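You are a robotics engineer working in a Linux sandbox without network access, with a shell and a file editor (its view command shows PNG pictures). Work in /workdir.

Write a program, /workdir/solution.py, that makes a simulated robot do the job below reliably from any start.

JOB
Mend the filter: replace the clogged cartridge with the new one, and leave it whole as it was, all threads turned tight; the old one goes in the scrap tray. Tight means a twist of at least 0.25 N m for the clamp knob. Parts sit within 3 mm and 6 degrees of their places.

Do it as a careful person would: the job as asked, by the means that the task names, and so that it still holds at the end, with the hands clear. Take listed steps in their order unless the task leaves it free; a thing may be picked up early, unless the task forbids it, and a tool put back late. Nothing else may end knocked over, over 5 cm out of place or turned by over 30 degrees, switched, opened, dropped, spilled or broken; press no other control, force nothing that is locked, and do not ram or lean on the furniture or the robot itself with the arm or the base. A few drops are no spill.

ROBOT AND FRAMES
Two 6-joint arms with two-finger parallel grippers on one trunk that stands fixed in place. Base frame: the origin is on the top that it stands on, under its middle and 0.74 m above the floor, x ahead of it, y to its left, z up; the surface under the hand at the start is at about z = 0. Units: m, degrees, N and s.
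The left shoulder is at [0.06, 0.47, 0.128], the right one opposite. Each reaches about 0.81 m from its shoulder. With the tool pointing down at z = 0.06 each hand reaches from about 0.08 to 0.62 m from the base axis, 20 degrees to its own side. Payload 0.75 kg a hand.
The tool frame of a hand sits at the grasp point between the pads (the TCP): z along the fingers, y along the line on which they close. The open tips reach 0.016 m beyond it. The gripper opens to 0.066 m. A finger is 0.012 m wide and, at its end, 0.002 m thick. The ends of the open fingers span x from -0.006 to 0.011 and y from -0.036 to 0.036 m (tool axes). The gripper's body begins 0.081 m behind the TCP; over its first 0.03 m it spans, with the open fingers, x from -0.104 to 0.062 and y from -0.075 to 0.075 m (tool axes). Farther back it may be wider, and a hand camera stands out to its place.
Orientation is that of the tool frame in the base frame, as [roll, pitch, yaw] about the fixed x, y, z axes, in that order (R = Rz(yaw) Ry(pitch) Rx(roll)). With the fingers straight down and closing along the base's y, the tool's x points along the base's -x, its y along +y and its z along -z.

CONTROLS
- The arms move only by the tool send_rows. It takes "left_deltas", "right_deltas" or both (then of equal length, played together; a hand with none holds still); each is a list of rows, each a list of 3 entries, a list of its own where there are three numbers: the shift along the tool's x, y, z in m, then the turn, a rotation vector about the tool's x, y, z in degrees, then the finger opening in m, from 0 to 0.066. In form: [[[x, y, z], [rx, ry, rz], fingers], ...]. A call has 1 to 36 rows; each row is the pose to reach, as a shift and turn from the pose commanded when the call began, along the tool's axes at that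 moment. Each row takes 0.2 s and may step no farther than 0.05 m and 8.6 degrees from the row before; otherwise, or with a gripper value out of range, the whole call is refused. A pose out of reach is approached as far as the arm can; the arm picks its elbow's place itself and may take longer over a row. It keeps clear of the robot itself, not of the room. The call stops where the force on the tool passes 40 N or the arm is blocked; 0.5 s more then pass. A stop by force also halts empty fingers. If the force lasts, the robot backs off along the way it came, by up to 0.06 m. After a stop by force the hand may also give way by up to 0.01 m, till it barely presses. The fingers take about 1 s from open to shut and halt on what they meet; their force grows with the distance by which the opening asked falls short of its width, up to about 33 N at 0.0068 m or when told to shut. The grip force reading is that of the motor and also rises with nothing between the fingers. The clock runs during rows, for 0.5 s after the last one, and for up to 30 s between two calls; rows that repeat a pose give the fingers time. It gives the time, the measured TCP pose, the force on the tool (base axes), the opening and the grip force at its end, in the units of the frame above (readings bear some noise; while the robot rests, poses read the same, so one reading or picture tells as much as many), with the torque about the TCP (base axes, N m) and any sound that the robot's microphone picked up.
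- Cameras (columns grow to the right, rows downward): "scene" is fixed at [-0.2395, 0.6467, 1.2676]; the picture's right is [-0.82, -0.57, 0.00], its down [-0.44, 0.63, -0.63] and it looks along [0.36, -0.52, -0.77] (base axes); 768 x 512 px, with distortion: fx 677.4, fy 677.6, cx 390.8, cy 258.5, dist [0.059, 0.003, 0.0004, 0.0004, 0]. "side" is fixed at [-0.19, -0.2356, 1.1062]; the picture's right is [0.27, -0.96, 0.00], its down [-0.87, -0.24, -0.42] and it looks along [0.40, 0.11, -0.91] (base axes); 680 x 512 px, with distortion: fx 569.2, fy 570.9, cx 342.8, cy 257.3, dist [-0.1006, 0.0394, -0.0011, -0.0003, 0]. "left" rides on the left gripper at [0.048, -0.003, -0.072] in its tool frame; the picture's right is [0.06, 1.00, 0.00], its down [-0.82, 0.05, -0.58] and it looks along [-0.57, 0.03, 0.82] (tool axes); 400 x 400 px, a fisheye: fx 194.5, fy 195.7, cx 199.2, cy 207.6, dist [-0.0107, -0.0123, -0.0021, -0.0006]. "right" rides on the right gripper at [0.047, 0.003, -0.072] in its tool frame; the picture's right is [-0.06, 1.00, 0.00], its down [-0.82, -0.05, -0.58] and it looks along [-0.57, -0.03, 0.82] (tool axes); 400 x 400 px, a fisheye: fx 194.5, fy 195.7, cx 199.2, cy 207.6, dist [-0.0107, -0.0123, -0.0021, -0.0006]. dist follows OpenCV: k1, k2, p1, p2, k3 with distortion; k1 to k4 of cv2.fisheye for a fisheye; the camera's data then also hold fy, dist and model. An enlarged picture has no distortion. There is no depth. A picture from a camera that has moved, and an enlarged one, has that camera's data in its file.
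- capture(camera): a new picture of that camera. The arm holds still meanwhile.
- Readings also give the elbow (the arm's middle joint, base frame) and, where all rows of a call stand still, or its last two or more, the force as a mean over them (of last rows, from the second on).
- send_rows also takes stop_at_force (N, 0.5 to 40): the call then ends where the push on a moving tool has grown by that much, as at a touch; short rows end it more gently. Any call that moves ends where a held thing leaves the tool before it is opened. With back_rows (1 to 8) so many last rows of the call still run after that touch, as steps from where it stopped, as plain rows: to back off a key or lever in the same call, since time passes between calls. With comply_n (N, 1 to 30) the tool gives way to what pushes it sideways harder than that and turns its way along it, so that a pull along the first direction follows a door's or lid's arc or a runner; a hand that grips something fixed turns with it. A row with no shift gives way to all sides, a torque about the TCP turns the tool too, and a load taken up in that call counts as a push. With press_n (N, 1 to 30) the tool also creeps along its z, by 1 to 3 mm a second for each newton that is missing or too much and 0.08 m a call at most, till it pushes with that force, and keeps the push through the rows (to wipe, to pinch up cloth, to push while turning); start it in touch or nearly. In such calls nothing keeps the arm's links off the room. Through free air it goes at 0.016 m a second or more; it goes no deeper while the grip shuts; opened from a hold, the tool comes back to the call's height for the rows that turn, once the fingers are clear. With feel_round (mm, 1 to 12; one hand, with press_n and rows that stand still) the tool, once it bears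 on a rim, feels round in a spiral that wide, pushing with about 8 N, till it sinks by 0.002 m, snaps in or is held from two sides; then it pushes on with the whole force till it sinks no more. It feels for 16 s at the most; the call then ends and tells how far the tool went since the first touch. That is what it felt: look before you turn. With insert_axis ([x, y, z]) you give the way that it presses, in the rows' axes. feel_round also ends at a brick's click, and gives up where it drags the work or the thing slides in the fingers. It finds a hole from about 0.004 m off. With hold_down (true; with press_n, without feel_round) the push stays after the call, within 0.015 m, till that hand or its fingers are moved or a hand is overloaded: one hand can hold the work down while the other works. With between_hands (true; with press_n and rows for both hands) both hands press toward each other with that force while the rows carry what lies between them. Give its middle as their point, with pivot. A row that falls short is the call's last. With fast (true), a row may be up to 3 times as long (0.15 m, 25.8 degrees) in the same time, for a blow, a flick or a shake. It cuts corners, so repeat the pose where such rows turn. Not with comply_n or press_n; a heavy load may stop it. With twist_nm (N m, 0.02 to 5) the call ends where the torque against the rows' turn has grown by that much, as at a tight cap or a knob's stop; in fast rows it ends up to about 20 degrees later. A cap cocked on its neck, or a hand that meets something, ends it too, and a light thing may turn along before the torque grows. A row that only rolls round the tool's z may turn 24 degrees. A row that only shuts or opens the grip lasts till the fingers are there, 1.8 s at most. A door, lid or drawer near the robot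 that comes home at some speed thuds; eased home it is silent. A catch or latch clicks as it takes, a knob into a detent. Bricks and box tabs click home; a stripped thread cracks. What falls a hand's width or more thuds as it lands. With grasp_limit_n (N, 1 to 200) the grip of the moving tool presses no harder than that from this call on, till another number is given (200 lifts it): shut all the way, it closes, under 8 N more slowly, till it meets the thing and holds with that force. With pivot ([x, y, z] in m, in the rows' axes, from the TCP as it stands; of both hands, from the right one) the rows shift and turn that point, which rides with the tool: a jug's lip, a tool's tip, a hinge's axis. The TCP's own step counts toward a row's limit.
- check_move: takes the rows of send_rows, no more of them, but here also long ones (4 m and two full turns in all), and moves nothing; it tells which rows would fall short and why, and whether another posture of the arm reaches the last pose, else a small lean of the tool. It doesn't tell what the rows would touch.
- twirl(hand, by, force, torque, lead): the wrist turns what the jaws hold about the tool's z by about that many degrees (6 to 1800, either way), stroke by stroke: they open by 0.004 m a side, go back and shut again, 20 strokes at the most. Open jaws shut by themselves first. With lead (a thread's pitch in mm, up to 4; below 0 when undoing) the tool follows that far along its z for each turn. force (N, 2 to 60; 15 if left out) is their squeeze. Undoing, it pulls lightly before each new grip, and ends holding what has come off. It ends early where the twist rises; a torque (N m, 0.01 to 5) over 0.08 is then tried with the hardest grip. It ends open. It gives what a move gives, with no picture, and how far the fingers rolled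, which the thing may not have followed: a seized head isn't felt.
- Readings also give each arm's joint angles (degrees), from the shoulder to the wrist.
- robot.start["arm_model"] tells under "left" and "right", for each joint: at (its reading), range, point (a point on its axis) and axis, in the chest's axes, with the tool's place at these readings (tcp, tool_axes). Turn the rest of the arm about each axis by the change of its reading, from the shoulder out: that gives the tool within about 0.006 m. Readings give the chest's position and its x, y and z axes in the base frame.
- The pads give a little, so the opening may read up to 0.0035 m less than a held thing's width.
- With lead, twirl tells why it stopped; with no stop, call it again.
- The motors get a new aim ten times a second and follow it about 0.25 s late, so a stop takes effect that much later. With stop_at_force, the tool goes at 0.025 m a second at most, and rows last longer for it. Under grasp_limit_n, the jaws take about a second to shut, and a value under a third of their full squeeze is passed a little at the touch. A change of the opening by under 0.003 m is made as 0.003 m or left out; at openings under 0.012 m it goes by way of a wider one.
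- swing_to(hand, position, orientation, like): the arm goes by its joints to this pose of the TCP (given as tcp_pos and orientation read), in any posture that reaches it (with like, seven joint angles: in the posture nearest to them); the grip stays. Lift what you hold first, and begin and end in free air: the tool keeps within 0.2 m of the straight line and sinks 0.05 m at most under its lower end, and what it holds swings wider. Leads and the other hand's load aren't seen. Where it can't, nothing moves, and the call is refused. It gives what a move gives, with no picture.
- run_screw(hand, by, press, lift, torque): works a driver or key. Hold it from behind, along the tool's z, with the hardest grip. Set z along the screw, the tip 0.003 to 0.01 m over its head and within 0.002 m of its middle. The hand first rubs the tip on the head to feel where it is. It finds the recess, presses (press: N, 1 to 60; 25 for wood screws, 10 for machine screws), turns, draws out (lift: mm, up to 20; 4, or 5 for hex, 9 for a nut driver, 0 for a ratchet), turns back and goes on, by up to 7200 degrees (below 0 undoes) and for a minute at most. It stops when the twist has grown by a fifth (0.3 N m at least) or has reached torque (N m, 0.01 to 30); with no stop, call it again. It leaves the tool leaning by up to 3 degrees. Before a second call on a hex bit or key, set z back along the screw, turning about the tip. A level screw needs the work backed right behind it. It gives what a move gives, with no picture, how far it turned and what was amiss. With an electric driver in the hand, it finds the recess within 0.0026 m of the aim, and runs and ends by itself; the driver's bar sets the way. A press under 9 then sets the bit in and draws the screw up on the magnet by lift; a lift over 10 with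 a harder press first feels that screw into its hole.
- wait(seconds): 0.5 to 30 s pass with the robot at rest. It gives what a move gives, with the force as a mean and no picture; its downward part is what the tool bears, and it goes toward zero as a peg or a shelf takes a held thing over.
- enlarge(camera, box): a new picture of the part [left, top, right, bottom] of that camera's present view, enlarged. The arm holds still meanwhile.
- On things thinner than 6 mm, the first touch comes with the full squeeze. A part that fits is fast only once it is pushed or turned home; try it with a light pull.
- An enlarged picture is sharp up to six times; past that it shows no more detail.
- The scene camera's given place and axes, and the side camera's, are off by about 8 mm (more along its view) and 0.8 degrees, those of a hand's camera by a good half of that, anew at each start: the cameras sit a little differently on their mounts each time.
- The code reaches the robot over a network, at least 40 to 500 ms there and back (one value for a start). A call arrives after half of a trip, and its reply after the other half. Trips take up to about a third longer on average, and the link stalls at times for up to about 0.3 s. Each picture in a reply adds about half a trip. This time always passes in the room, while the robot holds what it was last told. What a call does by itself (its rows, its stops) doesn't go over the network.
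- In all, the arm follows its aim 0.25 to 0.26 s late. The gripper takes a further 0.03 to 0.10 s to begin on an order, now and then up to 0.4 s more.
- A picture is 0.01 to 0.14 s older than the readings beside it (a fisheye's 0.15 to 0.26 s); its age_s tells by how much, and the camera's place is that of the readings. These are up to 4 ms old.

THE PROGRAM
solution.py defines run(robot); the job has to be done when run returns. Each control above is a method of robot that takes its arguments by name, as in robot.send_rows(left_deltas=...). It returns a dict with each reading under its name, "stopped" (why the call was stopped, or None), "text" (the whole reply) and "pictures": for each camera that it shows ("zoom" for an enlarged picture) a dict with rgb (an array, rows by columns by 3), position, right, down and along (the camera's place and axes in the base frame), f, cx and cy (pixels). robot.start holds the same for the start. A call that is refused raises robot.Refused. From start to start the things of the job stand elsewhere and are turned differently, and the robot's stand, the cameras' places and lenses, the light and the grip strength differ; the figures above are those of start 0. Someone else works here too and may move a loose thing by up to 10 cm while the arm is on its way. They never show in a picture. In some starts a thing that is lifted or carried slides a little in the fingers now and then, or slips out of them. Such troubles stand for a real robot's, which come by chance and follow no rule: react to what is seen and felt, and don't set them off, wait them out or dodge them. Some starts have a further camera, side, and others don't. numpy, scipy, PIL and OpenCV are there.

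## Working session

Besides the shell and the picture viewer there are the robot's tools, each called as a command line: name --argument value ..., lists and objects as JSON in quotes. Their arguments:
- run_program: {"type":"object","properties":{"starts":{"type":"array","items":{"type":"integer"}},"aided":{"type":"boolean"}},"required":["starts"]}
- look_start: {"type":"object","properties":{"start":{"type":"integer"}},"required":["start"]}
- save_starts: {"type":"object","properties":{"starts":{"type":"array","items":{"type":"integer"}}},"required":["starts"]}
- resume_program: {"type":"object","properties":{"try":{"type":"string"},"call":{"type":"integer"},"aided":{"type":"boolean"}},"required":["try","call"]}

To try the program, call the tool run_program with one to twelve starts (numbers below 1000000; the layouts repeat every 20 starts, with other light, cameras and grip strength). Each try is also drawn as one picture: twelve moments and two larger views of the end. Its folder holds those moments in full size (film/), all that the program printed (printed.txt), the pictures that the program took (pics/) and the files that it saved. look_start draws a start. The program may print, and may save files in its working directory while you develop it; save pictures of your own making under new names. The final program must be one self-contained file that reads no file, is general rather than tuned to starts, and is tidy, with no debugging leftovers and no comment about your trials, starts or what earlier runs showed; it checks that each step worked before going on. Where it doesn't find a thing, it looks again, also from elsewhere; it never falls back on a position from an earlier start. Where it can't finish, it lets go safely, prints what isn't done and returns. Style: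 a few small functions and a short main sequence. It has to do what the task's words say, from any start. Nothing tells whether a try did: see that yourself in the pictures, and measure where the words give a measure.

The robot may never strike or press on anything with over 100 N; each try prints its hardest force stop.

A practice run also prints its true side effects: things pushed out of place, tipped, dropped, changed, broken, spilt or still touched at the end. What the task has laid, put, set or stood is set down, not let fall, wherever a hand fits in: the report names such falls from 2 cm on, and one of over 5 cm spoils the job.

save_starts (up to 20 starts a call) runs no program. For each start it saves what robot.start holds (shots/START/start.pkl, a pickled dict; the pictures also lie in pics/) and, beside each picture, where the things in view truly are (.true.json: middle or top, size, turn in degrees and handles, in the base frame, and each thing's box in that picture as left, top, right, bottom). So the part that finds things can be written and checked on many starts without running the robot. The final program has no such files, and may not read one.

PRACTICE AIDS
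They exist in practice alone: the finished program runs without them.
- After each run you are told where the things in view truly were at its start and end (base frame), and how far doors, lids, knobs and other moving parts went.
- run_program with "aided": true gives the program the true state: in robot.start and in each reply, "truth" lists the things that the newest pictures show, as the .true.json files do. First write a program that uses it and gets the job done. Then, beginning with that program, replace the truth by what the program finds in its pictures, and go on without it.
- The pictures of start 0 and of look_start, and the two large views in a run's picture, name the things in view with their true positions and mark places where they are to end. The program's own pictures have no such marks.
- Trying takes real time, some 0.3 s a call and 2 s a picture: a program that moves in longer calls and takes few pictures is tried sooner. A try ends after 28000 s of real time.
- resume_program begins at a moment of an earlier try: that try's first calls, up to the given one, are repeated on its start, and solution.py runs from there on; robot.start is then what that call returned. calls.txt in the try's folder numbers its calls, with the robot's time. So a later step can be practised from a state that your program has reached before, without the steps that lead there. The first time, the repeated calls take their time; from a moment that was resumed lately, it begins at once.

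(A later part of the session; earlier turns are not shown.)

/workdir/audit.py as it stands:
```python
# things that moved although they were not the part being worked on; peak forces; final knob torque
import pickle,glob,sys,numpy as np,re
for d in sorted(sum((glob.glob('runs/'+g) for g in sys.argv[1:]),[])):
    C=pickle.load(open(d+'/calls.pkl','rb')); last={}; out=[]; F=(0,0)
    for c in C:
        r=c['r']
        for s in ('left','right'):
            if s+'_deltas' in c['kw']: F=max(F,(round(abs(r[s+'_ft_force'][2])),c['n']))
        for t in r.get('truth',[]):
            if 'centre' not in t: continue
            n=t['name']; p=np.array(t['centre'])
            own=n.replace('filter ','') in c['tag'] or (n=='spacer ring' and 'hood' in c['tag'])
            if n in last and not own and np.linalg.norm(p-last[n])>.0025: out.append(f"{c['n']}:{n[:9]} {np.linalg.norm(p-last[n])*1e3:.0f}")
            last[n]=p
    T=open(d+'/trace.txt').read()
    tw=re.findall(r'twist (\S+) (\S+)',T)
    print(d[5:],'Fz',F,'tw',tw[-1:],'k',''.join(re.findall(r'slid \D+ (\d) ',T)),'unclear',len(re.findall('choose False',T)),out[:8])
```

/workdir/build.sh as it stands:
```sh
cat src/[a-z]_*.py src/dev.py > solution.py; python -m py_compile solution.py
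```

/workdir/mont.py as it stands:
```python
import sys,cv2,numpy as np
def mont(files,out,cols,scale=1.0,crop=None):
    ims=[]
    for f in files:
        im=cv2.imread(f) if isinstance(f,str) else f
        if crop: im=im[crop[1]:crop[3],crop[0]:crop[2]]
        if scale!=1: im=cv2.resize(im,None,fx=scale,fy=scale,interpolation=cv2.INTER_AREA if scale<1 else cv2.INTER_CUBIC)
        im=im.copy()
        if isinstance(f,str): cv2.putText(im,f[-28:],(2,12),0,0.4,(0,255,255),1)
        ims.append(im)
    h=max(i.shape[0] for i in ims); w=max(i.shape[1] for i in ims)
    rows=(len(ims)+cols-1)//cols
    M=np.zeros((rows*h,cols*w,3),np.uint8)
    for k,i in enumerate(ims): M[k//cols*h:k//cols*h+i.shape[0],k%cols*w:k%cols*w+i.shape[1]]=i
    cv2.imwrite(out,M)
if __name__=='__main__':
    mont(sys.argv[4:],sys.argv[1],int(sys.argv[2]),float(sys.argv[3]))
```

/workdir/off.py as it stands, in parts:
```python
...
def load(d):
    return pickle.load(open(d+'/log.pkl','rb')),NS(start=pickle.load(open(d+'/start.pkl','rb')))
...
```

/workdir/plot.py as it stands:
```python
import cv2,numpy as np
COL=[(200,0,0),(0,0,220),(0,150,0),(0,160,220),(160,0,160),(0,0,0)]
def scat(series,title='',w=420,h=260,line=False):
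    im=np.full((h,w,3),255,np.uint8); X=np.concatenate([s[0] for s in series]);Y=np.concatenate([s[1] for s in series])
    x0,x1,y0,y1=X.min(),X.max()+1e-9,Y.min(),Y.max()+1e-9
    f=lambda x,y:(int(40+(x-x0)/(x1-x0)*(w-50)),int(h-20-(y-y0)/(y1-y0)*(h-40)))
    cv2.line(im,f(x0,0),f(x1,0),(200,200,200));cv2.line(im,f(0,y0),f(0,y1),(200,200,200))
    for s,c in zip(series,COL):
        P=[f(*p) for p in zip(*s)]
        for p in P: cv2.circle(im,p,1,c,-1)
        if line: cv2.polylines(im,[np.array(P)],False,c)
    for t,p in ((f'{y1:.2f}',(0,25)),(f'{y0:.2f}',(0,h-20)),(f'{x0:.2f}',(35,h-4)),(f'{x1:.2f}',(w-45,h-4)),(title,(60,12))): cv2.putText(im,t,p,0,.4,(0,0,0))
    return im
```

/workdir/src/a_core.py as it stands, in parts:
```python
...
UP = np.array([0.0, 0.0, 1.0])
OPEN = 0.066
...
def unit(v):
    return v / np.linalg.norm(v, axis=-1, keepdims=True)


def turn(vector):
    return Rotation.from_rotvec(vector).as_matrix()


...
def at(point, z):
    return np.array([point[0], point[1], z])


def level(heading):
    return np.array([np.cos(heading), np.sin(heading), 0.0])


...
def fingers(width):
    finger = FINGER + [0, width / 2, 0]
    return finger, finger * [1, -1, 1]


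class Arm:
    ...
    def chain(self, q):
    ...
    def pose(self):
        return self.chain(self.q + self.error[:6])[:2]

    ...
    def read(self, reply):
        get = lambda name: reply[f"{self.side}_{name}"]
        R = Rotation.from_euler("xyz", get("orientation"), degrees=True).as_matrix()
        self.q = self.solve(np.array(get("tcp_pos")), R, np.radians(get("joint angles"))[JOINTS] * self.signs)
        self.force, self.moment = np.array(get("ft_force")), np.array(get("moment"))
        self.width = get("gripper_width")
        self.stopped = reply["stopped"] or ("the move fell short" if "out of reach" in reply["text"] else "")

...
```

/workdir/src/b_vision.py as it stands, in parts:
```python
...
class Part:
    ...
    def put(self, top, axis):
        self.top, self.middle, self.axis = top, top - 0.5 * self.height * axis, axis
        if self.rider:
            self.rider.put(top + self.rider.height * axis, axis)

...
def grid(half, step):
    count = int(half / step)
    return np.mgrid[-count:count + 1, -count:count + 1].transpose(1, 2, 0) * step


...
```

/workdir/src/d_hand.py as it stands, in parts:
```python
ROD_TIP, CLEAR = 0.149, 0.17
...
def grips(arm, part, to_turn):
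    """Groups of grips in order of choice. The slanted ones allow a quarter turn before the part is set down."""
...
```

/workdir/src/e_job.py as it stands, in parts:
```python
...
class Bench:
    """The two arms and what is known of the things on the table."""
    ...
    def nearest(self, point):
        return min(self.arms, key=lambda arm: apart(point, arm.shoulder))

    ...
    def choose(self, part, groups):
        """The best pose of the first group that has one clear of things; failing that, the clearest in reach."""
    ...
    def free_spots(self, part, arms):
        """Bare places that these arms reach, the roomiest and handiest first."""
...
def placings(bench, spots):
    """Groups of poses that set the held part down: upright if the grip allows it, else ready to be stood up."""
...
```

```bash
cd /workdir && sh build.sh; cat maps.py
```

```text
import pickle,glob,sys,numpy as np,cv2,re
from scipy import ndimage
from mont import mont
ims=[]
for d in sorted(sum((glob.glob('runs/'+g) for g in sys.argv[1:]),[])):
    room=np.load(d+'/room.npy').astype(float); S=pickle.load(open(d+'/start.pkl','rb'))
    op=ndimage.distance_transform_edt(room>-.075)*.005-.075
    im=np.zeros(room.shape+(3,),np.uint8); im[room>0]=(120,120,120); im[(op>.1)&(room>0)]=(200,200,200); im[(op>.1)&(room<0)]=(60,60,60)
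    px=lambda p:(int(p[1]/.005+160),int(p[0]/.005+160))
    T={t['name']:t for c in pickle.load(open(d+'/calls.pkl','rb'))[60::-1] for t in c['r'].get('truth',[])}
    t=T.get('leaflet')
    if t:
        a=np.radians(t['yaw']); u=np.array([np.cos(a),np.sin(a)]); v=u[::-1]*[-1,1]
        cv2.polylines(im,[np.array([px(t['centre'][:2]+u*i*.21+v*j*.097) for i,j in((1,1),(1,-1),(-1,-1),(-1,1))])],True,(0,0,255))
    P=[c['r'] for c in pickle.load(open(d+'/calls.pkl','rb')) if c['name']=='send_rows']
    for s in('left','right'):
        for a,b in zip(P,P[1:]):
            a,b=a[s+'_tcp_pos'],b[s+'_tcp_pos']
            if min(a[2],b[2])<.28: cv2.line(im,px(a),px(b),(255,100,0))
            if a[2]<.1: cv2.circle(im,px(a),3,(0,200,0),-1)
    im=cv2.resize(im[110:300,60:][::-1,::-1].copy(),None,fx=1.5,fy=1.5,interpolation=0); cv2.putText(im,d[5:],(2,14),0,.5,(0,255,255)); ims.append(im)
while len(ims)%4: ims.append(ims[0]*0)
cv2.imwrite('v/a.png',np.vstack([np.hstack(ims[i:i+4]) for i in range(0,len(ims),4)]))
```

run_program --starts '[47,51]' --aided true

```text
start 47: the program ran to its end; ended at 897 s after 574 calls; force stops 0; side effects: none; picture: runs/027_start47/film.png
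truly, at the start (base frame, m): new cartridge middle [0.178, -0.004, 0.036], turned -76.0 degrees; strainer hood middle [0.185, 0.15, 0.092], turned -90.0 degrees; filter bowl middle [0.185, 0.15, 0.082], turned -90.0 degrees; clamp knob middle [0.185, 0.15, 0.144], turned -90.0 degrees; clogged cartridge middle [0.185, 0.15, 0.066], turned -90.0 degrees; scrap tray top [0.195, -0.185, 0.004], turned -90.0 degrees; leaflet middle [0.407, 0.163, 0.133], turned -80.0 degrees; scrap tray middle [0.195, -0.185, 0.018], turned -90.0 degrees
truly, at the end (base frame, m): new cartridge middle [0.185, 0.15, 0.066], turned -68.0 degrees; strainer hood middle [0.185, 0.15, 0.092], turned -89.0 degrees; filter bowl middle [0.185, 0.15, 0.082], turned -91.0 degrees; clamp knob middle [0.185, 0.15, 0.144], turned 152.0 degrees; clogged cartridge middle [0.199, -0.185, 0.04], turned -44.0 degrees; scrap tray top [0.195, -0.185, 0.004], turned -90.0 degrees; leaflet middle [0.411, 0.166, 0.133], turned -81.0 degrees; scrap tray middle [0.195, -0.185, 0.018], turned -90.0 degrees

start 51: the program ran to its end; ended at 907 s after 514 calls; force stops 0; side effects: none; picture: runs/027_start51/film.png
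truly, at the start (base frame, m): new cartridge middle [0.143, -0.021, 0.036], turned 43.0 degrees; strainer hood middle [0.185, 0.15, 0.092], turned -90.0 degrees; filter bowl middle [0.185, 0.15, 0.082], turned -90.0 degrees; clamp knob middle [0.185, 0.15, 0.144], turned -90.0 degrees; clogged cartridge middle [0.185, 0.15, 0.066], turned -90.0 degrees; scrap tray top [0.195, -0.185, 0.004], turned -90.0 degrees; leaflet middle [0.425, 0.285, 0.133], turned -107.0 degrees; scrap tray middle [0.195, -0.185, 0.018], turned -90.0 degrees
truly, at the end (base frame, m): new cartridge middle [0.185, 0.149, 0.066], turned 59.0 degrees; strainer hood middle [0.185, 0.15, 0.092], turned -85.0 degrees; filter bowl middle [0.186, 0.15, 0.082], turned -83.0 degrees; clamp knob middle [0.185, 0.15, 0.144], turned 141.0 degrees; clogged cartridge middle [0.199, -0.184, 0.04], turned -67.0 degrees; scrap tray top [0.195, -0.185, 0.004], turned -90.0 degrees; leaflet middle [0.425, 0.285, 0.133], turned -107.0 degrees; scrap tray middle [0.195, -0.185, 0.018], turned -90.0 degrees
```

```bash
cd /workdir && python audit.py '027_*' '025_start27' 025_start31 024_start7; python maps.py '027_*' 025_start27 025_start31; python - <<'EOF'
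import pickle,numpy as np
for d in ('027_start47','025_start27','025_start31'):
    C=pickle.load(open(f'runs/{d}/calls.pkl','rb')); last=None; li=0
    for i,c in enumerate(C):
        for t in c['r'].get('truth',[]):
            if t['name']=='leaflet' and 'centre' in t:
                p=np.array(t['centre'])
                if last is not None and np.linalg.norm(p-last)>.0012:
                    print(d,c['n'],c['tag'],last,p,t.get('tilt'))
                    for k in C[max(li,i-5)-1:i+1]:
                        r=k['r']
                        if 'left_tcp_pos' in r: print('    ',k['n'],k['name'],r['left_tcp_pos'],r['left_orientation'],r['left_ft_force'])
                last=p; li=i
EOF
```

```text
024_start7 Fz (19, 147) tw [] k 00 unclear 6 ['329:leaflet 3']
025_start27 Fz (21, 110) tw [('0.6', '0.115')] k 0000 unclear 1 ['321:leaflet 7']
025_start31 Fz (31, 548) tw [] k 000 unclear 9 ['532:leaflet 8', '654:filter bo 29', '655:filter bo 28', '657:filter bo 3', '663:strainer  4', '663:spacer ri 3', '663:filter bo 5', '665:filter bo 3']
027_start47 Fz (23, 118) tw [('0.64', '0.12')] k 0000 unclear 0 ['280:leaflet 5']
027_start51 Fz (22, 108) tw [('0.63', '0.14')] k 0000 unclear 0 []
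027_start47 280 put_on strainer hood [0.407 0.163 0.133] [0.411 0.166 0.133] 0
     278 send_rows [0.1826, 0.1398, 0.1907] [176.9, 2.7, 108.0] [1.0, 0.5, -5.3]
     279 send_rows [0.2605, 0.3875, 0.1944] [176.9, 2.2, 153.3] [4.2, -2.4, 1.7]
     280 send_rows [0.4286, 0.4639, 0.1864] [177.0, 2.2, 176.8] [-8.8, -0.4, -4.3]
025_start27 321 put_on strainer hood [0.407 0.163 0.133] [0.413 0.166 0.133] 0
     315 send_rows [0.1832, 0.1377, 0.1376] [177.0, 2.6, 107.6] [1.3, -7.8, 0.9]
     316 send_rows [0.1834, 0.1385, 0.1295] [176.9, 2.9, 107.7] [1.4, -1.0, 2.9]
     317 send_rows [0.1836, 0.1378, 0.1203] [176.9, 2.5, 107.7] [1.1, -1.0, 3.3]
     318 send_rows [0.1829, 0.1382, 0.1122] [177.0, 2.4, 107.6] [1.0, -0.4, 3.8]
     319 send_rows [0.183, 0.1376, 0.1036] [177.0, 2.7, 107.5] [0.0, -0.9, 3.4]
     320 send_rows [0.1832, 0.1377, 0.0995] [177.0, 2.8, 107.4] [0.3, -2.0, 4.3]
     321 send_rows [0.1827, 0.1375, 0.0988] [177.0, 2.8, 107.4] [-0.7, 3.9, 7.3]
025_start31 532 put_on clamp knob [0.425 0.285 0.133] [0.433 0.283 0.133] 0
     530 send_rows [0.264, 0.1641, 0.0546] [-174.5, 3.9, 68.8] [11.3, 7.0, 5.7]
     532 send_rows [0.2674, 0.16, 0.0403] [-176.1, 4.6, 69.4] [14.2, 13.5, 30.5]
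025_start31 640 put_on clamp knob [0.434 0.283 0.133] [0.436 0.282 0.133] 0
     638 send_rows [0.2649, 0.1616, 0.055] [171.7, -4.0, -110.6] [8.8, 1.6, 3.8]
     640 send_rows [0.2648, 0.163, 0.0293] [172.1, -4.0, -110.0] [6.2, 4.0, 10.4]
```

View /workdir/v/a.png

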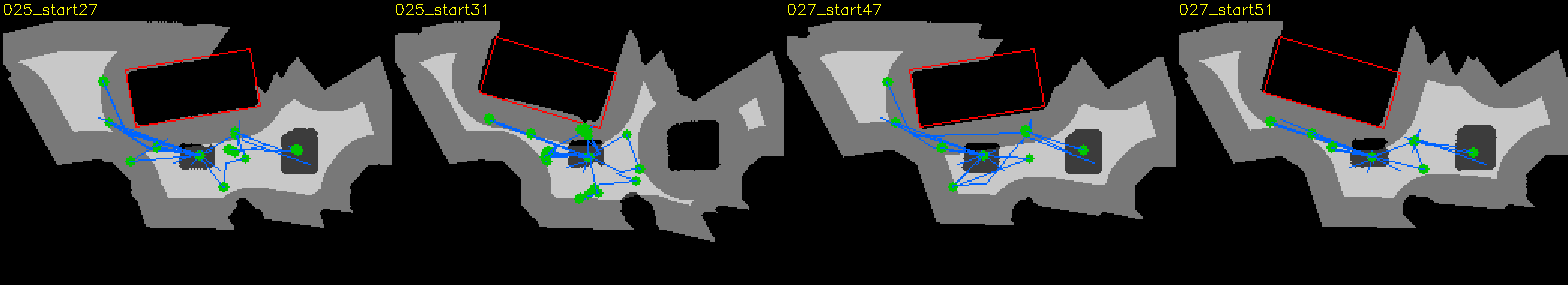

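```bash
cd /workdir && cat off.py; ls runs/*/room.npy | wc -l; ls -d runs/02[1-7]* | tr '\n' ' '; python - <<'EOF'
import pickle,json
S=pickle.load(open('runs/027_start47/start.pkl','rb'))
for t in S['truth']: print(t)
EOF
```

```text
import pickle,glob,sys
from mont import mont
from plot import scat
SEEN=[]
def note(*a): pass
def seen(part,top,axis,score,share,*a): SEEN.append((score,share,top,axis))
for f in sorted(glob.glob('src/[a-e]_*.py')): exec(compile(open(f).read(),f,'exec'))
np.set_printoptions(suppress=True,linewidth=200,precision=2)
class NS:
    def __init__(s,**k): s.__dict__.update(k)
def load(d):
    return pickle.load(open(d+'/log.pkl','rb')),NS(start=pickle.load(open(d+'/start.pkl','rb')))
def vw(e):
    v=View(e['pic'],e['origin'],e['axes'])
    if 'hidden' in e: v.hidden|=np.unpackbits(e['hidden'])[:v.rgb[...,0].size].reshape(v.rgb.shape[:2])
    return v
def draw(v,txt='',fit=True):
    im=v.rgb[...,::-1].astype(np.uint8).copy()
    if fit:
        a,b,ok,_,_=fit_outline.last
        for p,o in zip(b,ok): cv2.circle(im,tuple(p.round().astype(int)),1,(0,255,0) if o else (0,0,255),-1)
    cv2.putText(im,txt,(2,14),0,.5,(0,0,255)); return im
60
runs/021_start0 runs/021_start13 runs/021_start17 runs/021_start19 runs/021_start3 runs/021_start8 runs/022_start1 runs/022_start10 runs/022_start11 runs/022_start12 runs/022_start14 runs/022_start2 runs/022_start4 runs/022_start5 runs/022_start6 runs/022_start7 runs/022_start8 runs/022_start9 runs/023_start15 runs/023_start16 runs/023_start18 runs/023_start20 runs/023_start21 runs/023_start22 runs/023_start23 runs/023_start24 runs/023_start33 runs/023_start39 runs/023_start7 runs/023_start8 runs/024_start18 runs/024_start21 runs/024_start25 runs/024_start26 runs/024_start28 runs/024_start29 runs/024_start32 runs/024_start7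 runs/025_start27 runs/025_start28 runs/025_start30 runs/025_start31 runs/025_start34 runs/025_start35 runs/025_start36 runs/025_start37 runs/026_start40 runs/026_start41 runs/026_start42 runs/026_start43 runs/026_start44 runs/026_start45 runs/026_start46 runs/026_start47 runs/026_start48 runs/026_start49 runs/026_start50 runs/026_start51 runs/027_start47 runs/027_start51 {'name': 'new cartridge', 'centre': [0.178, -0.004, 0.036], 'size': [0.039, 0.039, 0.072], 'yaw': -76.0, 'tilt': 0, 'foot_top_z': [0.0, 0.072]}
{'name': 'strainer hood', 'centre': [0.185, 0.15, 0.092], 'size': [0.046, 0.046, 0.027], 'yaw': -90.0, 'tilt': 0, 'foot_top_z': [0.078, 0.105]}
{'name': 'filter bowl', 'centre': [0.185, 0.15, 0.082], 'size': [0.058, 0.058, 0.104], 'yaw': -90.0, 'tilt': 0, 'foot_top_z': [0.03, 0.134]}
{'name': 'clamp knob', 'centre': [0.185, 0.15, 0.144], 'size': [0.038, 0.038, 0.02], 'yaw': -90.0, 'tilt': 0, 'foot_top_z': [0.134, 0.154]}
{'name': 'clogged cartridge', 'centre': [0.185, 0.15, 0.066], 'size': [0.039, 0.039, 0.072], 'yaw': -90.0, 'tilt': 0, 'foot_top_z': [0.03, 0.102]}
{'name': 'scrap tray', 'top': [0.195, -0.185, 0.004], 'size': [0.118, 0.138], 'yaw': -90.0}
{'name': 'leaflet', 'centre': [0.407, 0.163, 0.133], 'size': [0.42, 0.193, 0.265], 'yaw': -80.0, 'tilt': 0, 'foot_top_z': [0.0, 0.265]}
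{'name': 'scrap tray', 'centre': [0.195, -0.185, 0.018], 'size': [0.13, 0.15, 0.035], 'yaw': -90.0, 'tilt': 0, 'foot_top_z': [0.0, 0.035]}
```

View /workdir/runs/027_start47/film.png

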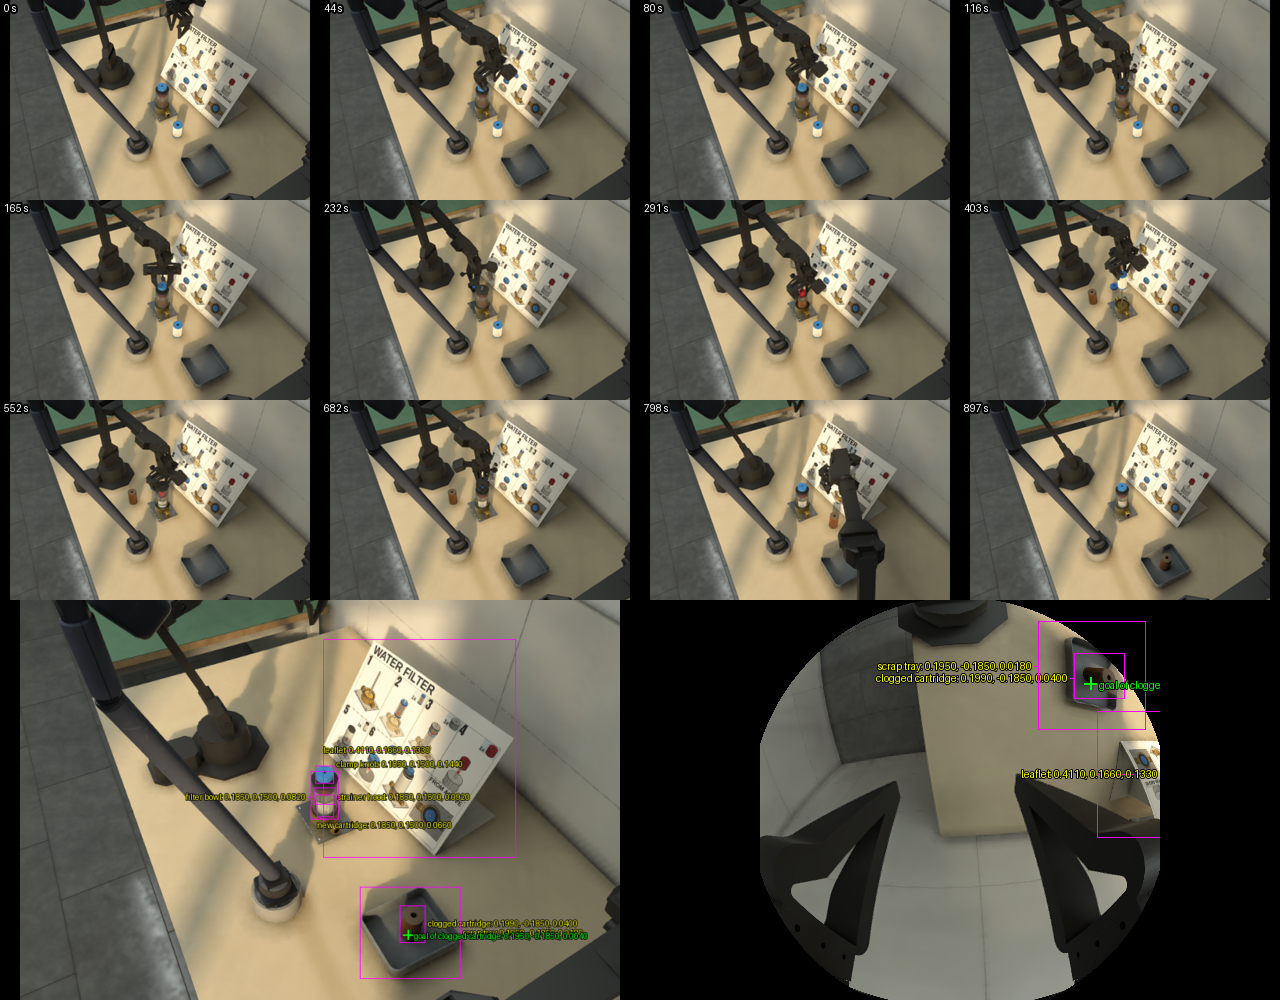

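```bash
cd /workdir && cat > near.py <<'EOF'
# true least distance of the hand to the leaflet board along logged paths
from off import *
B2=np.mgrid[-0.104:0.062:17j,-0.075:0.075:16j,-0.081:-0.141:5j].reshape(3,-1).T
def board(t):
    a=np.radians(t['yaw']); u=level(a); v=level(a+np.pi/2); c=at(np.array(t['centre']),0)-.097*v
    s=unit(.153*v+.265*UP); return c,np.array([u,s,np.cross(u,s)])
def dist(P,bd):
    l=(P-bd[0])@bd[1].T
    return np.linalg.norm(np.maximum(np.abs(l-[0,.153,0])-[.21,.153,.002],0),axis=1).min()
if __name__=='__main__':
  for d in sorted(sum((glob.glob('runs/'+g) for g in sys.argv[1:]),[])):
    L,rb=load(d); C=pickle.load(open(d+'/calls.pkl','rb'))
    T=[t for r in [rb.start]+[c['r'] for c in C] for t in r.get('truth',[]) if t['name']=='leaflet']
    if not T: continue
    bd=board(T[0]); out=[]
    for s in('left','right'):
        arm=Arm(rb,s,None); E=[e['error'] for e in L if e['cam']==s]
        if E: arm.error=E[-1]
        for c in C:
            if s+'_deltas' not in c['kw']: continue
            q0,p0=arm.q,arm.pose()[0]; arm.read(c['r']); p1=arm.pose()[0]
            n=int(max(np.linalg.norm(p1-p0)/.02,np.abs(arm.q-q0).max()/.2))+1
            H=np.vstack([B2,*fingers(arm.width)])
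            m=min((dist(p0+k*(p1-p0)+H@arm.chain(q0+k*(arm.q-q0)+arm.error[:6])[1].T,bd),k) for k in np.arange(1,n+1)/n)
            out.append((m[0],c['n'],c['tag'],(p0+m[1]*(p1-p0)).round(2).tolist()))
    best={}
    for o in sorted(out): best.setdefault(o[2],o)
    print(d[5:],' | '.join(f"{o[0]*1e3:.0f} #{o[1]} {o[2][4:18]} {o[3]}" for o in list(best.values())[:3] if o[0]<.016),flush=True)
EOF
export OMP_NUM_THREADS=1; time python near.py '022_*' '023_*' '025_*' '027_*'
```

```text
022_start1 
022_start10 
022_start11 
022_start12 
022_start14 12 #242 on new cartrid [0.33, 0.07, 0.06]
022_start2 5 #409 on clamp knob [0.36, 0.25, 0.02] | 7 #155 aside clamp kn [0.32, 0.29, 0.02]
022_start4 
022_start5 
022_start6 
022_start7 
022_start8 
022_start9 
023_start15 0 #222 aside clogged  [0.39, 0.41, 0.08] | 0 #460 in_tray clogge [0.39, 0.41, 0.09] | 7 #230 on new cartrid [0.39, 0.41, 0.12]
023_start16 11 #359 on clamp knob [0.31, 0.19, 0.02] | 12 #124 aside clamp kn [0.31, 0.19, 0.02]
023_start18 0 #184 aside strainer [0.42, 0.56, 0.03] | 0 #274 on strainer ho [0.42, 0.56, 0.17] | 1 #505 in_tray clogge [0.25, -0.01, 0.06]
023_start20 13 #289 on strainer ho [0.33, 0.36, 0.02] | 13 #203 aside strainer [0.33, 0.36, 0.02]
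023_start21 0 #204 aside clogged  [0.44, 0.33, 0.17] | 0 #213 on new cartrid [0.44, 0.33, 0.12] | 0 #432 in_tray clogge [0.44, 0.33, 0.18]
023_start22 
023_start23 0 #227 aside clogged  [0.42, 0.42, 0.1] | 0 #481 in_tray clogge [0.42, 0.42, 0.13] | 2 #237 on new cartrid [0.42, 0.42, 0.12]
023_start24 
023_start33 0 #198 aside strainer [0.37, 0.28, 0.02] | 6 #291 on strainer ho [0.37, 0.28, 0.02]
023_start39 
023_start7 0 #151 aside bowl [0.28, 0.43, 0.1] | 0 #270 on strainer ho [0.43, 0.45, 0.16] | 0 #338 on bowl [0.28, 0.42, 0.19]
023_start8 
025_start27 0 #156 aside bowl [0.28, 0.44, 0.1] | 0 #182 aside strainer [0.42, 0.45, 0.16] | 0 #335 on bowl [0.28, 0.43, 0.1]
025_start28 
025_start30 0 #336 aside spacer r [0.3, 0.47, 0.02] | 8 #293 on strainer ho [0.28, 0.48, 0.02] | 11 #208 aside strainer [0.28, 0.48, 0.02]
025_start31 0 #477 on clamp knob [0.27, 0.17, 0.1] | 12 #186 aside strainer [0.3, 0.49, 0.02] | 13 #359 on strainer ho [0.3, 0.49, 0.02]
025_start34 13 #272 on new cartrid [0.33, 0.08, 0.06]
025_start35 8 #497 in_tray clogge [0.34, 0.38, 0.02] | 15 #208 aside strainer [0.32, 0.33, 0.02]
025_start36 8 #424 on clamp knob [0.36, 0.23, 0.03] | 10 #128 aside clamp kn [0.31, 0.19, 0.02]
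025_start37 0 #347 aside spacer r [0.42, 0.42, 0.08] | 0 #392 on spacer ring [0.42, 0.43, 0.17] | 13 #188 aside bowl [0.28, 0.41, 0.09]
027_start47 0 #167 aside bowl [0.28, 0.43, 0.1] | 0 #332 on bowl [0.28, 0.43, 0.1] | 0 #298 on strainer ho [0.42, 0.45, 0.12]
027_start51 
real	0m34.288s
user	0m31.601s
sys	0m1.794s
```

```bash
cd /workdir && cat > lf.py <<'EOF'
from off import *
import time
def fit(room):
    cells=grid(0.8,0.005)@np.eye(2,3); fits=[]
    for heading in np.radians(range(0,180,2)):
        outside=(np.abs(grid(0.27,0.005)@turn(heading*UP)[:2,:2])-[0.097,0.21]).max(-1)
        band=(outside>0)&(outside<0.02)
        scores=cv2.filter2D(np.float32(room>0),-1,(band-1.0*(outside<=0))/band.sum())
        fits.append((scores.max(),heading,cells.reshape(-1,3)[scores.argmax()]))
    return max(fits)
for d in sorted(glob.glob('runs/*/room.npy')):
    d=d[:-9]; C=pickle.load(open(d+'/calls.pkl','rb')); S=pickle.load(open(d+'/start.pkl','rb'))
    T=[t for r in [S]+[c['r'] for c in C] for t in r.get('truth',[]) if t['name']=='leaflet']
    if not T: print(d,'no truth'); continue
    t0=time.time(); s,h,c=fit(np.load(d+'/room.npy').astype(float)); t=T[0]
    print(d[5:],f'{s:.2f}',t['centre'][:2],((c-t['centre'])[:2]*1e3).round(),round((np.degrees(h)-t['yaw'])%180-90),f'{time.time()-t0:.2f}')
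EOF
OMP_NUM_THREADS=1 python lf.py
```

```text
019_start0 0.38 [0.492, 0.201] [ -2. -11.] -1 0.63
019_start19 0.40 [-0.172, -0.025] [-78.  55.] 1 0.71
019_start5 0.37 [0.412, 0.126] [-722.  -46.] 20 0.72
019_start8 0.45 [0.621, 0.047] [-1. -7.] 0 0.61
020_start1 0.43 [0.463, 0.039] [-768. -134.] -6 0.48
020_start12 0.44 [0.554, 0.129] [-914. -104.] -86 0.54
020_start14 0.52 [0.515, 0.215] [285. 330.] 12 0.48
020_start16 0.36 [0.494, 0.282] [  36. -587.] 34 0.59
020_start19 0.35 [-0.172, -0.025] [767.  95.] 3 0.55
020_start2 0.43 [0.49, 0.196] [10.  4.] 2 0.56
020_start4 0.41 [0.518, 0.197] [7. 3.] 0 0.62
020_start7 0.47 [0.407, 0.163] [-7. -8.] -2 0.62
021_start0 0.38 [0.492, 0.201] [ -7. -21.] 1 0.60
021_start13 0.52 [0.534, 0.186] [ 6. -1.] 1 0.58
021_start17 0.46 [0.403, 0.137] [-3. -2.] -1 0.56
021_start19 0.45 [-0.172, -0.025] [-3.  0.] -3 0.60
021_start3 0.51 [0.478, 0.132] [2. 3.] 0 0.63
021_start8 0.38 [0.621, 0.047] [-6. -2.] 0 0.62
022_start1 0.54 [0.463, 0.039] [ 2. -4.] 0 0.54
022_start10 0.42 [0.436, 0.216] [-1.  4.] 0 0.60
022_start11 0.43 [0.425, 0.285] [ 5. 15.] 1 0.51
022_start12 0.37 [0.554, 0.129] [ 6. 11.] 2 0.50
022_start14 0.38 [0.515, 0.215] [-765.  -90.] 12 0.56
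022_start2 0.44 [0.49, 0.196] [5. 4.] 0 0.47
022_start4 0.40 [0.518, 0.197] [ 2. -7.] 0 0.44
022_start5 0.48 [0.412, 0.126] [ -7. -11.] 0 0.42
022_start6 0.55 [0.454, 0.063] [1. 2.] 1 0.42
022_start7 0.45 [0.407, 0.163] [-12.  -8.] 0 0.45
022_start8 0.38 [0.621, 0.047] [174. 403.] -86 0.55
022_start9 0.44 [0.453, 0.24] [-3. 20.] 1 0.54
023_start15 0.53 [0.536, 0.151] [-1. -1.] 1 0.52
023_start16 0.55 [0.494, 0.282] [-4. -2.] 0 0.51
023_start18 0.32 [0.39, 0.269] [410. 531.] -73 0.57
023_start20 0.52 [0.492, 0.201] [-7. -1.] 1 0.71
023_start21 0.56 [0.463, 0.039] [ 7. -4.] 0 0.56
023_start22 0.53 [0.49, 0.196] [5. 4.] 0 0.69
023_start23 0.60 [0.478, 0.132] [ 2. -2.] 0 0.71
023_start24 0.55 [0.518, 0.197] [7. 8.] 0 0.55
023_start33 0.63 [0.534, 0.186] [ 6. -1.] 1 0.74
023_start39 0.38 [-0.172, -0.025] [ 767. -390.] 3 0.73
023_start7 0.66 [0.407, 0.163] [ -7. -23.] -2 0.61
023_start8 0.40 [0.621, 0.047] [-11.  -7.] -2 0.48
024_start18 0.38 [0.39, 0.269] [-690.   16.] 9 0.54
024_start21 0.59 [0.463, 0.039] [ 7. -4.] 0 0.54
024_start25 0.53 [0.412, 0.126] [-2. -6.] 0 0.49
024_start26 0.53 [0.454, 0.063] [1. 2.] 1 0.55
024_start28 0.45 [0.621, 0.047] [-1. -2.] 0 0.69
024_start29 0.39 [0.453, 0.24] [ 282. -510.] -11 0.72
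024_start32 0.53 [0.554, 0.129] [11.  6.] 0 0.62
024_start7 0.39 [0.407, 0.163] [318. 247.] -10 0.58
025_start27 0.62 [0.407, 0.163] [-2. -3.] 0 0.59
025_start28 0.40 [0.621, 0.047] [-6. -7.] 0 0.56
025_start30 0.57 [0.436, 0.216] [-1. -1.] 0 0.63
025_start31 0.57 [0.425, 0.285] [10.  5.] 3 0.63
025_start34 0.59 [0.515, 0.215] [5. 5.] 0 0.59
025_start35 0.53 [0.536, 0.151] [-1. -1.] 1 0.56
025_start36 0.54 [0.494, 0.282] [-4.  3.] 0 0.64
025_start37 0.55 [0.403, 0.137] [-3. -2.] -1 0.65
027_start47 0.67 [0.407, 0.163] [-12.  -8.] -2 0.60
027_start51 0.65 [0.425, 0.285] [ 0. 10.] 1 0.59
```

```bash
cd /workdir && cat > park.py <<'EOF'
# offline: parking choices on saved maps; true distance of the hand to the leaflet wedge
from near import *
import hashlib
def wedge(p,R,bd):
    H=p+np.vstack([B2,*fingers(OPEN)])@R.T
    return min(dist(H+z*UP,bd) for z in np.arange(0,max(.205-p[2],.01),.02))
def setup(d):
    S=pickle.load(open(d+'/start.pkl','rb')); C=pickle.load(open(d+'/calls.pkl','rb'))
    T={t['name']:t for r in ([S]+[c['r'] for c in C])[60::-1] for t in r.get('truth',[])}
    b=Bench(NS(start=S)); b.table.room=np.load(d+'/room.npy').astype(float)
    b.rod=at(T['clamp knob']['centre'],ROD_TIP); b.arm=b.worker=b.nearest(b.rod); b.hood.rider=b.ring
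    t=T['scrap tray']; b.tray.top=at(t.get('top',t.get('centre')),.035); b.tray.axis=level(np.radians(t['yaw']+90))
    for part in (b.knob,b.bowl,b.hood,b.old): part.put(at(b.rod,part.seat),UP)
    b.new.put(at(T['new cartridge']['centre'],.072),UP)
    return b,board(T['leaflet'])
if __name__=='__main__':
  for d in sorted(sum((glob.glob('runs/'+g) for g in sys.argv[1:]),[])):
    b,bd=setup(d); arm=b.arm; out=[]
    def hold(part):
        p,R=b.choose(part,grips(arm,part,False))
        if R[2,2]>-.99 or wedge(p,R,bd)<.012: out.append(f'GRIP {part.name[:5]} {R[2,2]:.2f} {wedge(p,R,bd)*1e3:.0f}')
        arm.held,arm.held_top,arm.held_axis=part,(part.top-p)@R,part.axis@R
    def park(part,arms):
        hold(part); p,R=b.choose(part,placings(b,b.free_spots(part,arms)))
        part.put(p+R@arm.held_top,R@arm.held_axis); arm.held=None; w=wedge(p,R,bd)
        out.append(f'{p[0]:.2f},{p[1]:.2f}'+(f' !{w*1e3:.0f}' if w<.012 else ''))
    for part in (b.knob,b.bowl,b.hood,b.old): park(part,[arm])
    for part in (b.new,b.hood,b.bowl,b.knob): hold(part); part.put(at(b.rod,part.seat),UP); arm.held=None
    park(b.old,b.arms)
    print(d[5:],b.rod[:2],' | '.join(out),flush=True)
EOF
export OMP_NUM_THREADS=1; time (python park.py '022_*' '021_start1[79]' > /tmp/a.txt & python park.py '023_*' '027_*' > /tmp/b.txt; wait); cat /tmp/a.txt /tmp/b.txt
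```

```text
021_start17 [0.18 0.15] 0.20,0.29 | 0.28,0.42 | 0.21,0.01 | 0.40,0.48 | 0.20,0.00
021_start19 [ 0.12 -0.1 ] 0.23,-0.18 | 0.25,-0.11 | 0.20,-0.26 | 0.29,-0.24 | 0.24,0.00
022_start1 [0.18 0.15] 0.22,0.29 | 0.30,0.29 | 0.28,0.43 | 0.43,0.33 !0 | GRIP clogg -1.00 0 | 0.20,0.00
022_start10 [0.18 0.15] 0.22,0.29 | 0.27,0.35 | 0.28,0.49 !12 | 0.28,0.21 | GRIP strai -1.00 12 | GRIP clogg -1.00 10 | 0.20,-0.00
022_start11 [0.18 0.15] 0.20,0.29 | 0.26,0.35 | 0.21,0.01 | 0.29,0.49 | 0.20,-0.00
022_start12 [0.23 0.1 ] 0.24,0.24 | 0.35,0.21 | 0.26,0.32 | 0.15,0.23 | 0.35,-0.00
022_start14 [0.23 0.1 ] 0.24,0.24 | 0.34,0.21 | 0.24,0.32 | 0.15,0.23 | 0.32,-0.03
022_start2 [0.28 0.15] 0.29,0.29 | 0.20,0.27 | 0.33,0.36 | 0.18,0.06 | 0.20,-0.00
022_start4 [0.28 0.15] 0.26,0.29 | 0.34,0.29 | 0.18,0.26 | 0.17,0.17 | 0.26,-0.00
022_start5 [0.18 0.15] 0.22,0.29 | 0.29,0.33 | 0.28,0.47 | 0.38,0.43 | 0.18,0.00
022_start6 [0.28 0.15] 0.20,0.26 | 0.29,0.29 | 0.17,0.09 | 0.17,0.19 | 0.20,0.00
022_start7 [0.18 0.15] 0.20,0.29 | 0.28,0.43 !0 | 0.25,0.04 | 0.40,0.52 | GRIP bowl -1.00 0 | 0.20,-0.00
022_start8 [0.34 0.1 ] 0.21,0.15 | 0.34,0.24 | 0.21,0.07 | 0.20,0.23 | 0.21,-0.00
022_start9 [0.18 0.15] 0.20,0.29 | 0.28,0.27 | 0.30,0.10 | 0.28,0.50 !3 | GRIP clogg -1.00 3 | 0.28,0.00
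023_start15 [0.28 0.15] 0.29,0.29 | 0.21,0.28 | 0.32,0.36 !8 | 0.15,0.15 | GRIP strai -1.00 8 | 0.24,0.00
023_start16 [0.18 0.15] 0.27,0.26 | 0.31,0.19 | 0.20,0.30 | 0.28,0.34 | 0.24,-0.00
023_start18 [0.18 0.15] 0.20,0.29 | 0.25,0.35 | 0.28,0.54 !8 | 0.07,0.25 | GRIP strai -1.00 8 | 0.25,-0.00
023_start20 [0.18 0.15] 0.29,0.24 | 0.20,0.29 | 0.30,0.17 | 0.33,0.35 | 0.24,-0.00
023_start21 [0.18 0.15] 0.22,0.29 | 0.30,0.29 | 0.28,0.42 | 0.43,0.34 !0 | GRIP clogg -1.00 0 | 0.20,-0.00
023_start22 [0.28 0.15] 0.25,0.29 | 0.33,0.32 | 0.18,0.26 | 0.18,0.06 | 0.20,-0.00
023_start23 [0.28 0.15] 0.25,0.29 | 0.32,0.33 | 0.18,0.25 | 0.16,0.15 | GRIP new c -1.00 12 | 0.20,0.04
023_start24 [0.28 0.15] 0.20,0.26 | 0.29,0.29 | 0.16,0.18 | 0.37,0.40 | 0.25,-0.00
023_start33 [0.23 0.1 ] 0.32,0.21 | 0.24,0.24 | 0.37,0.28 | 0.35,0.14 | 0.34,0.00
023_start39 [ 0.12 -0.1 ] 0.24,-0.15 | 0.20,-0.22 | 0.24,-0.07 | 0.34,-0.18 | 0.21,0.00
023_start7 [0.18 0.15] 0.20,0.29 !12 | 0.28,0.42 !4 | 0.41,0.46 !0 | 0.27,0.56 | GRIP strai -1.00 0 | GRIP bowl -1.00 4 | GRIP clamp -1.00 12 | 0.20,-0.00
023_start8 [0.34 0.1 ] 0.20,0.14 | 0.34,0.24 | 0.20,0.21 | 0.21,0.30 | 0.21,-0.00
027_start47 [0.18 0.15] 0.20,0.29 | 0.28,0.43 !0 | 0.42,0.46 !0 | 0.38,0.53 | GRIP strai -1.00 0 | GRIP bowl -1.00 0 | 0.20,-0.00
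027_start51 [0.18 0.15] 0.21,0.29 | 0.26,0.36 | 0.23,0.02 | 0.29,0.49 | 0.20,0.00
real	0m38.030s
user	1m12.229s
sys	0m1.392s
```

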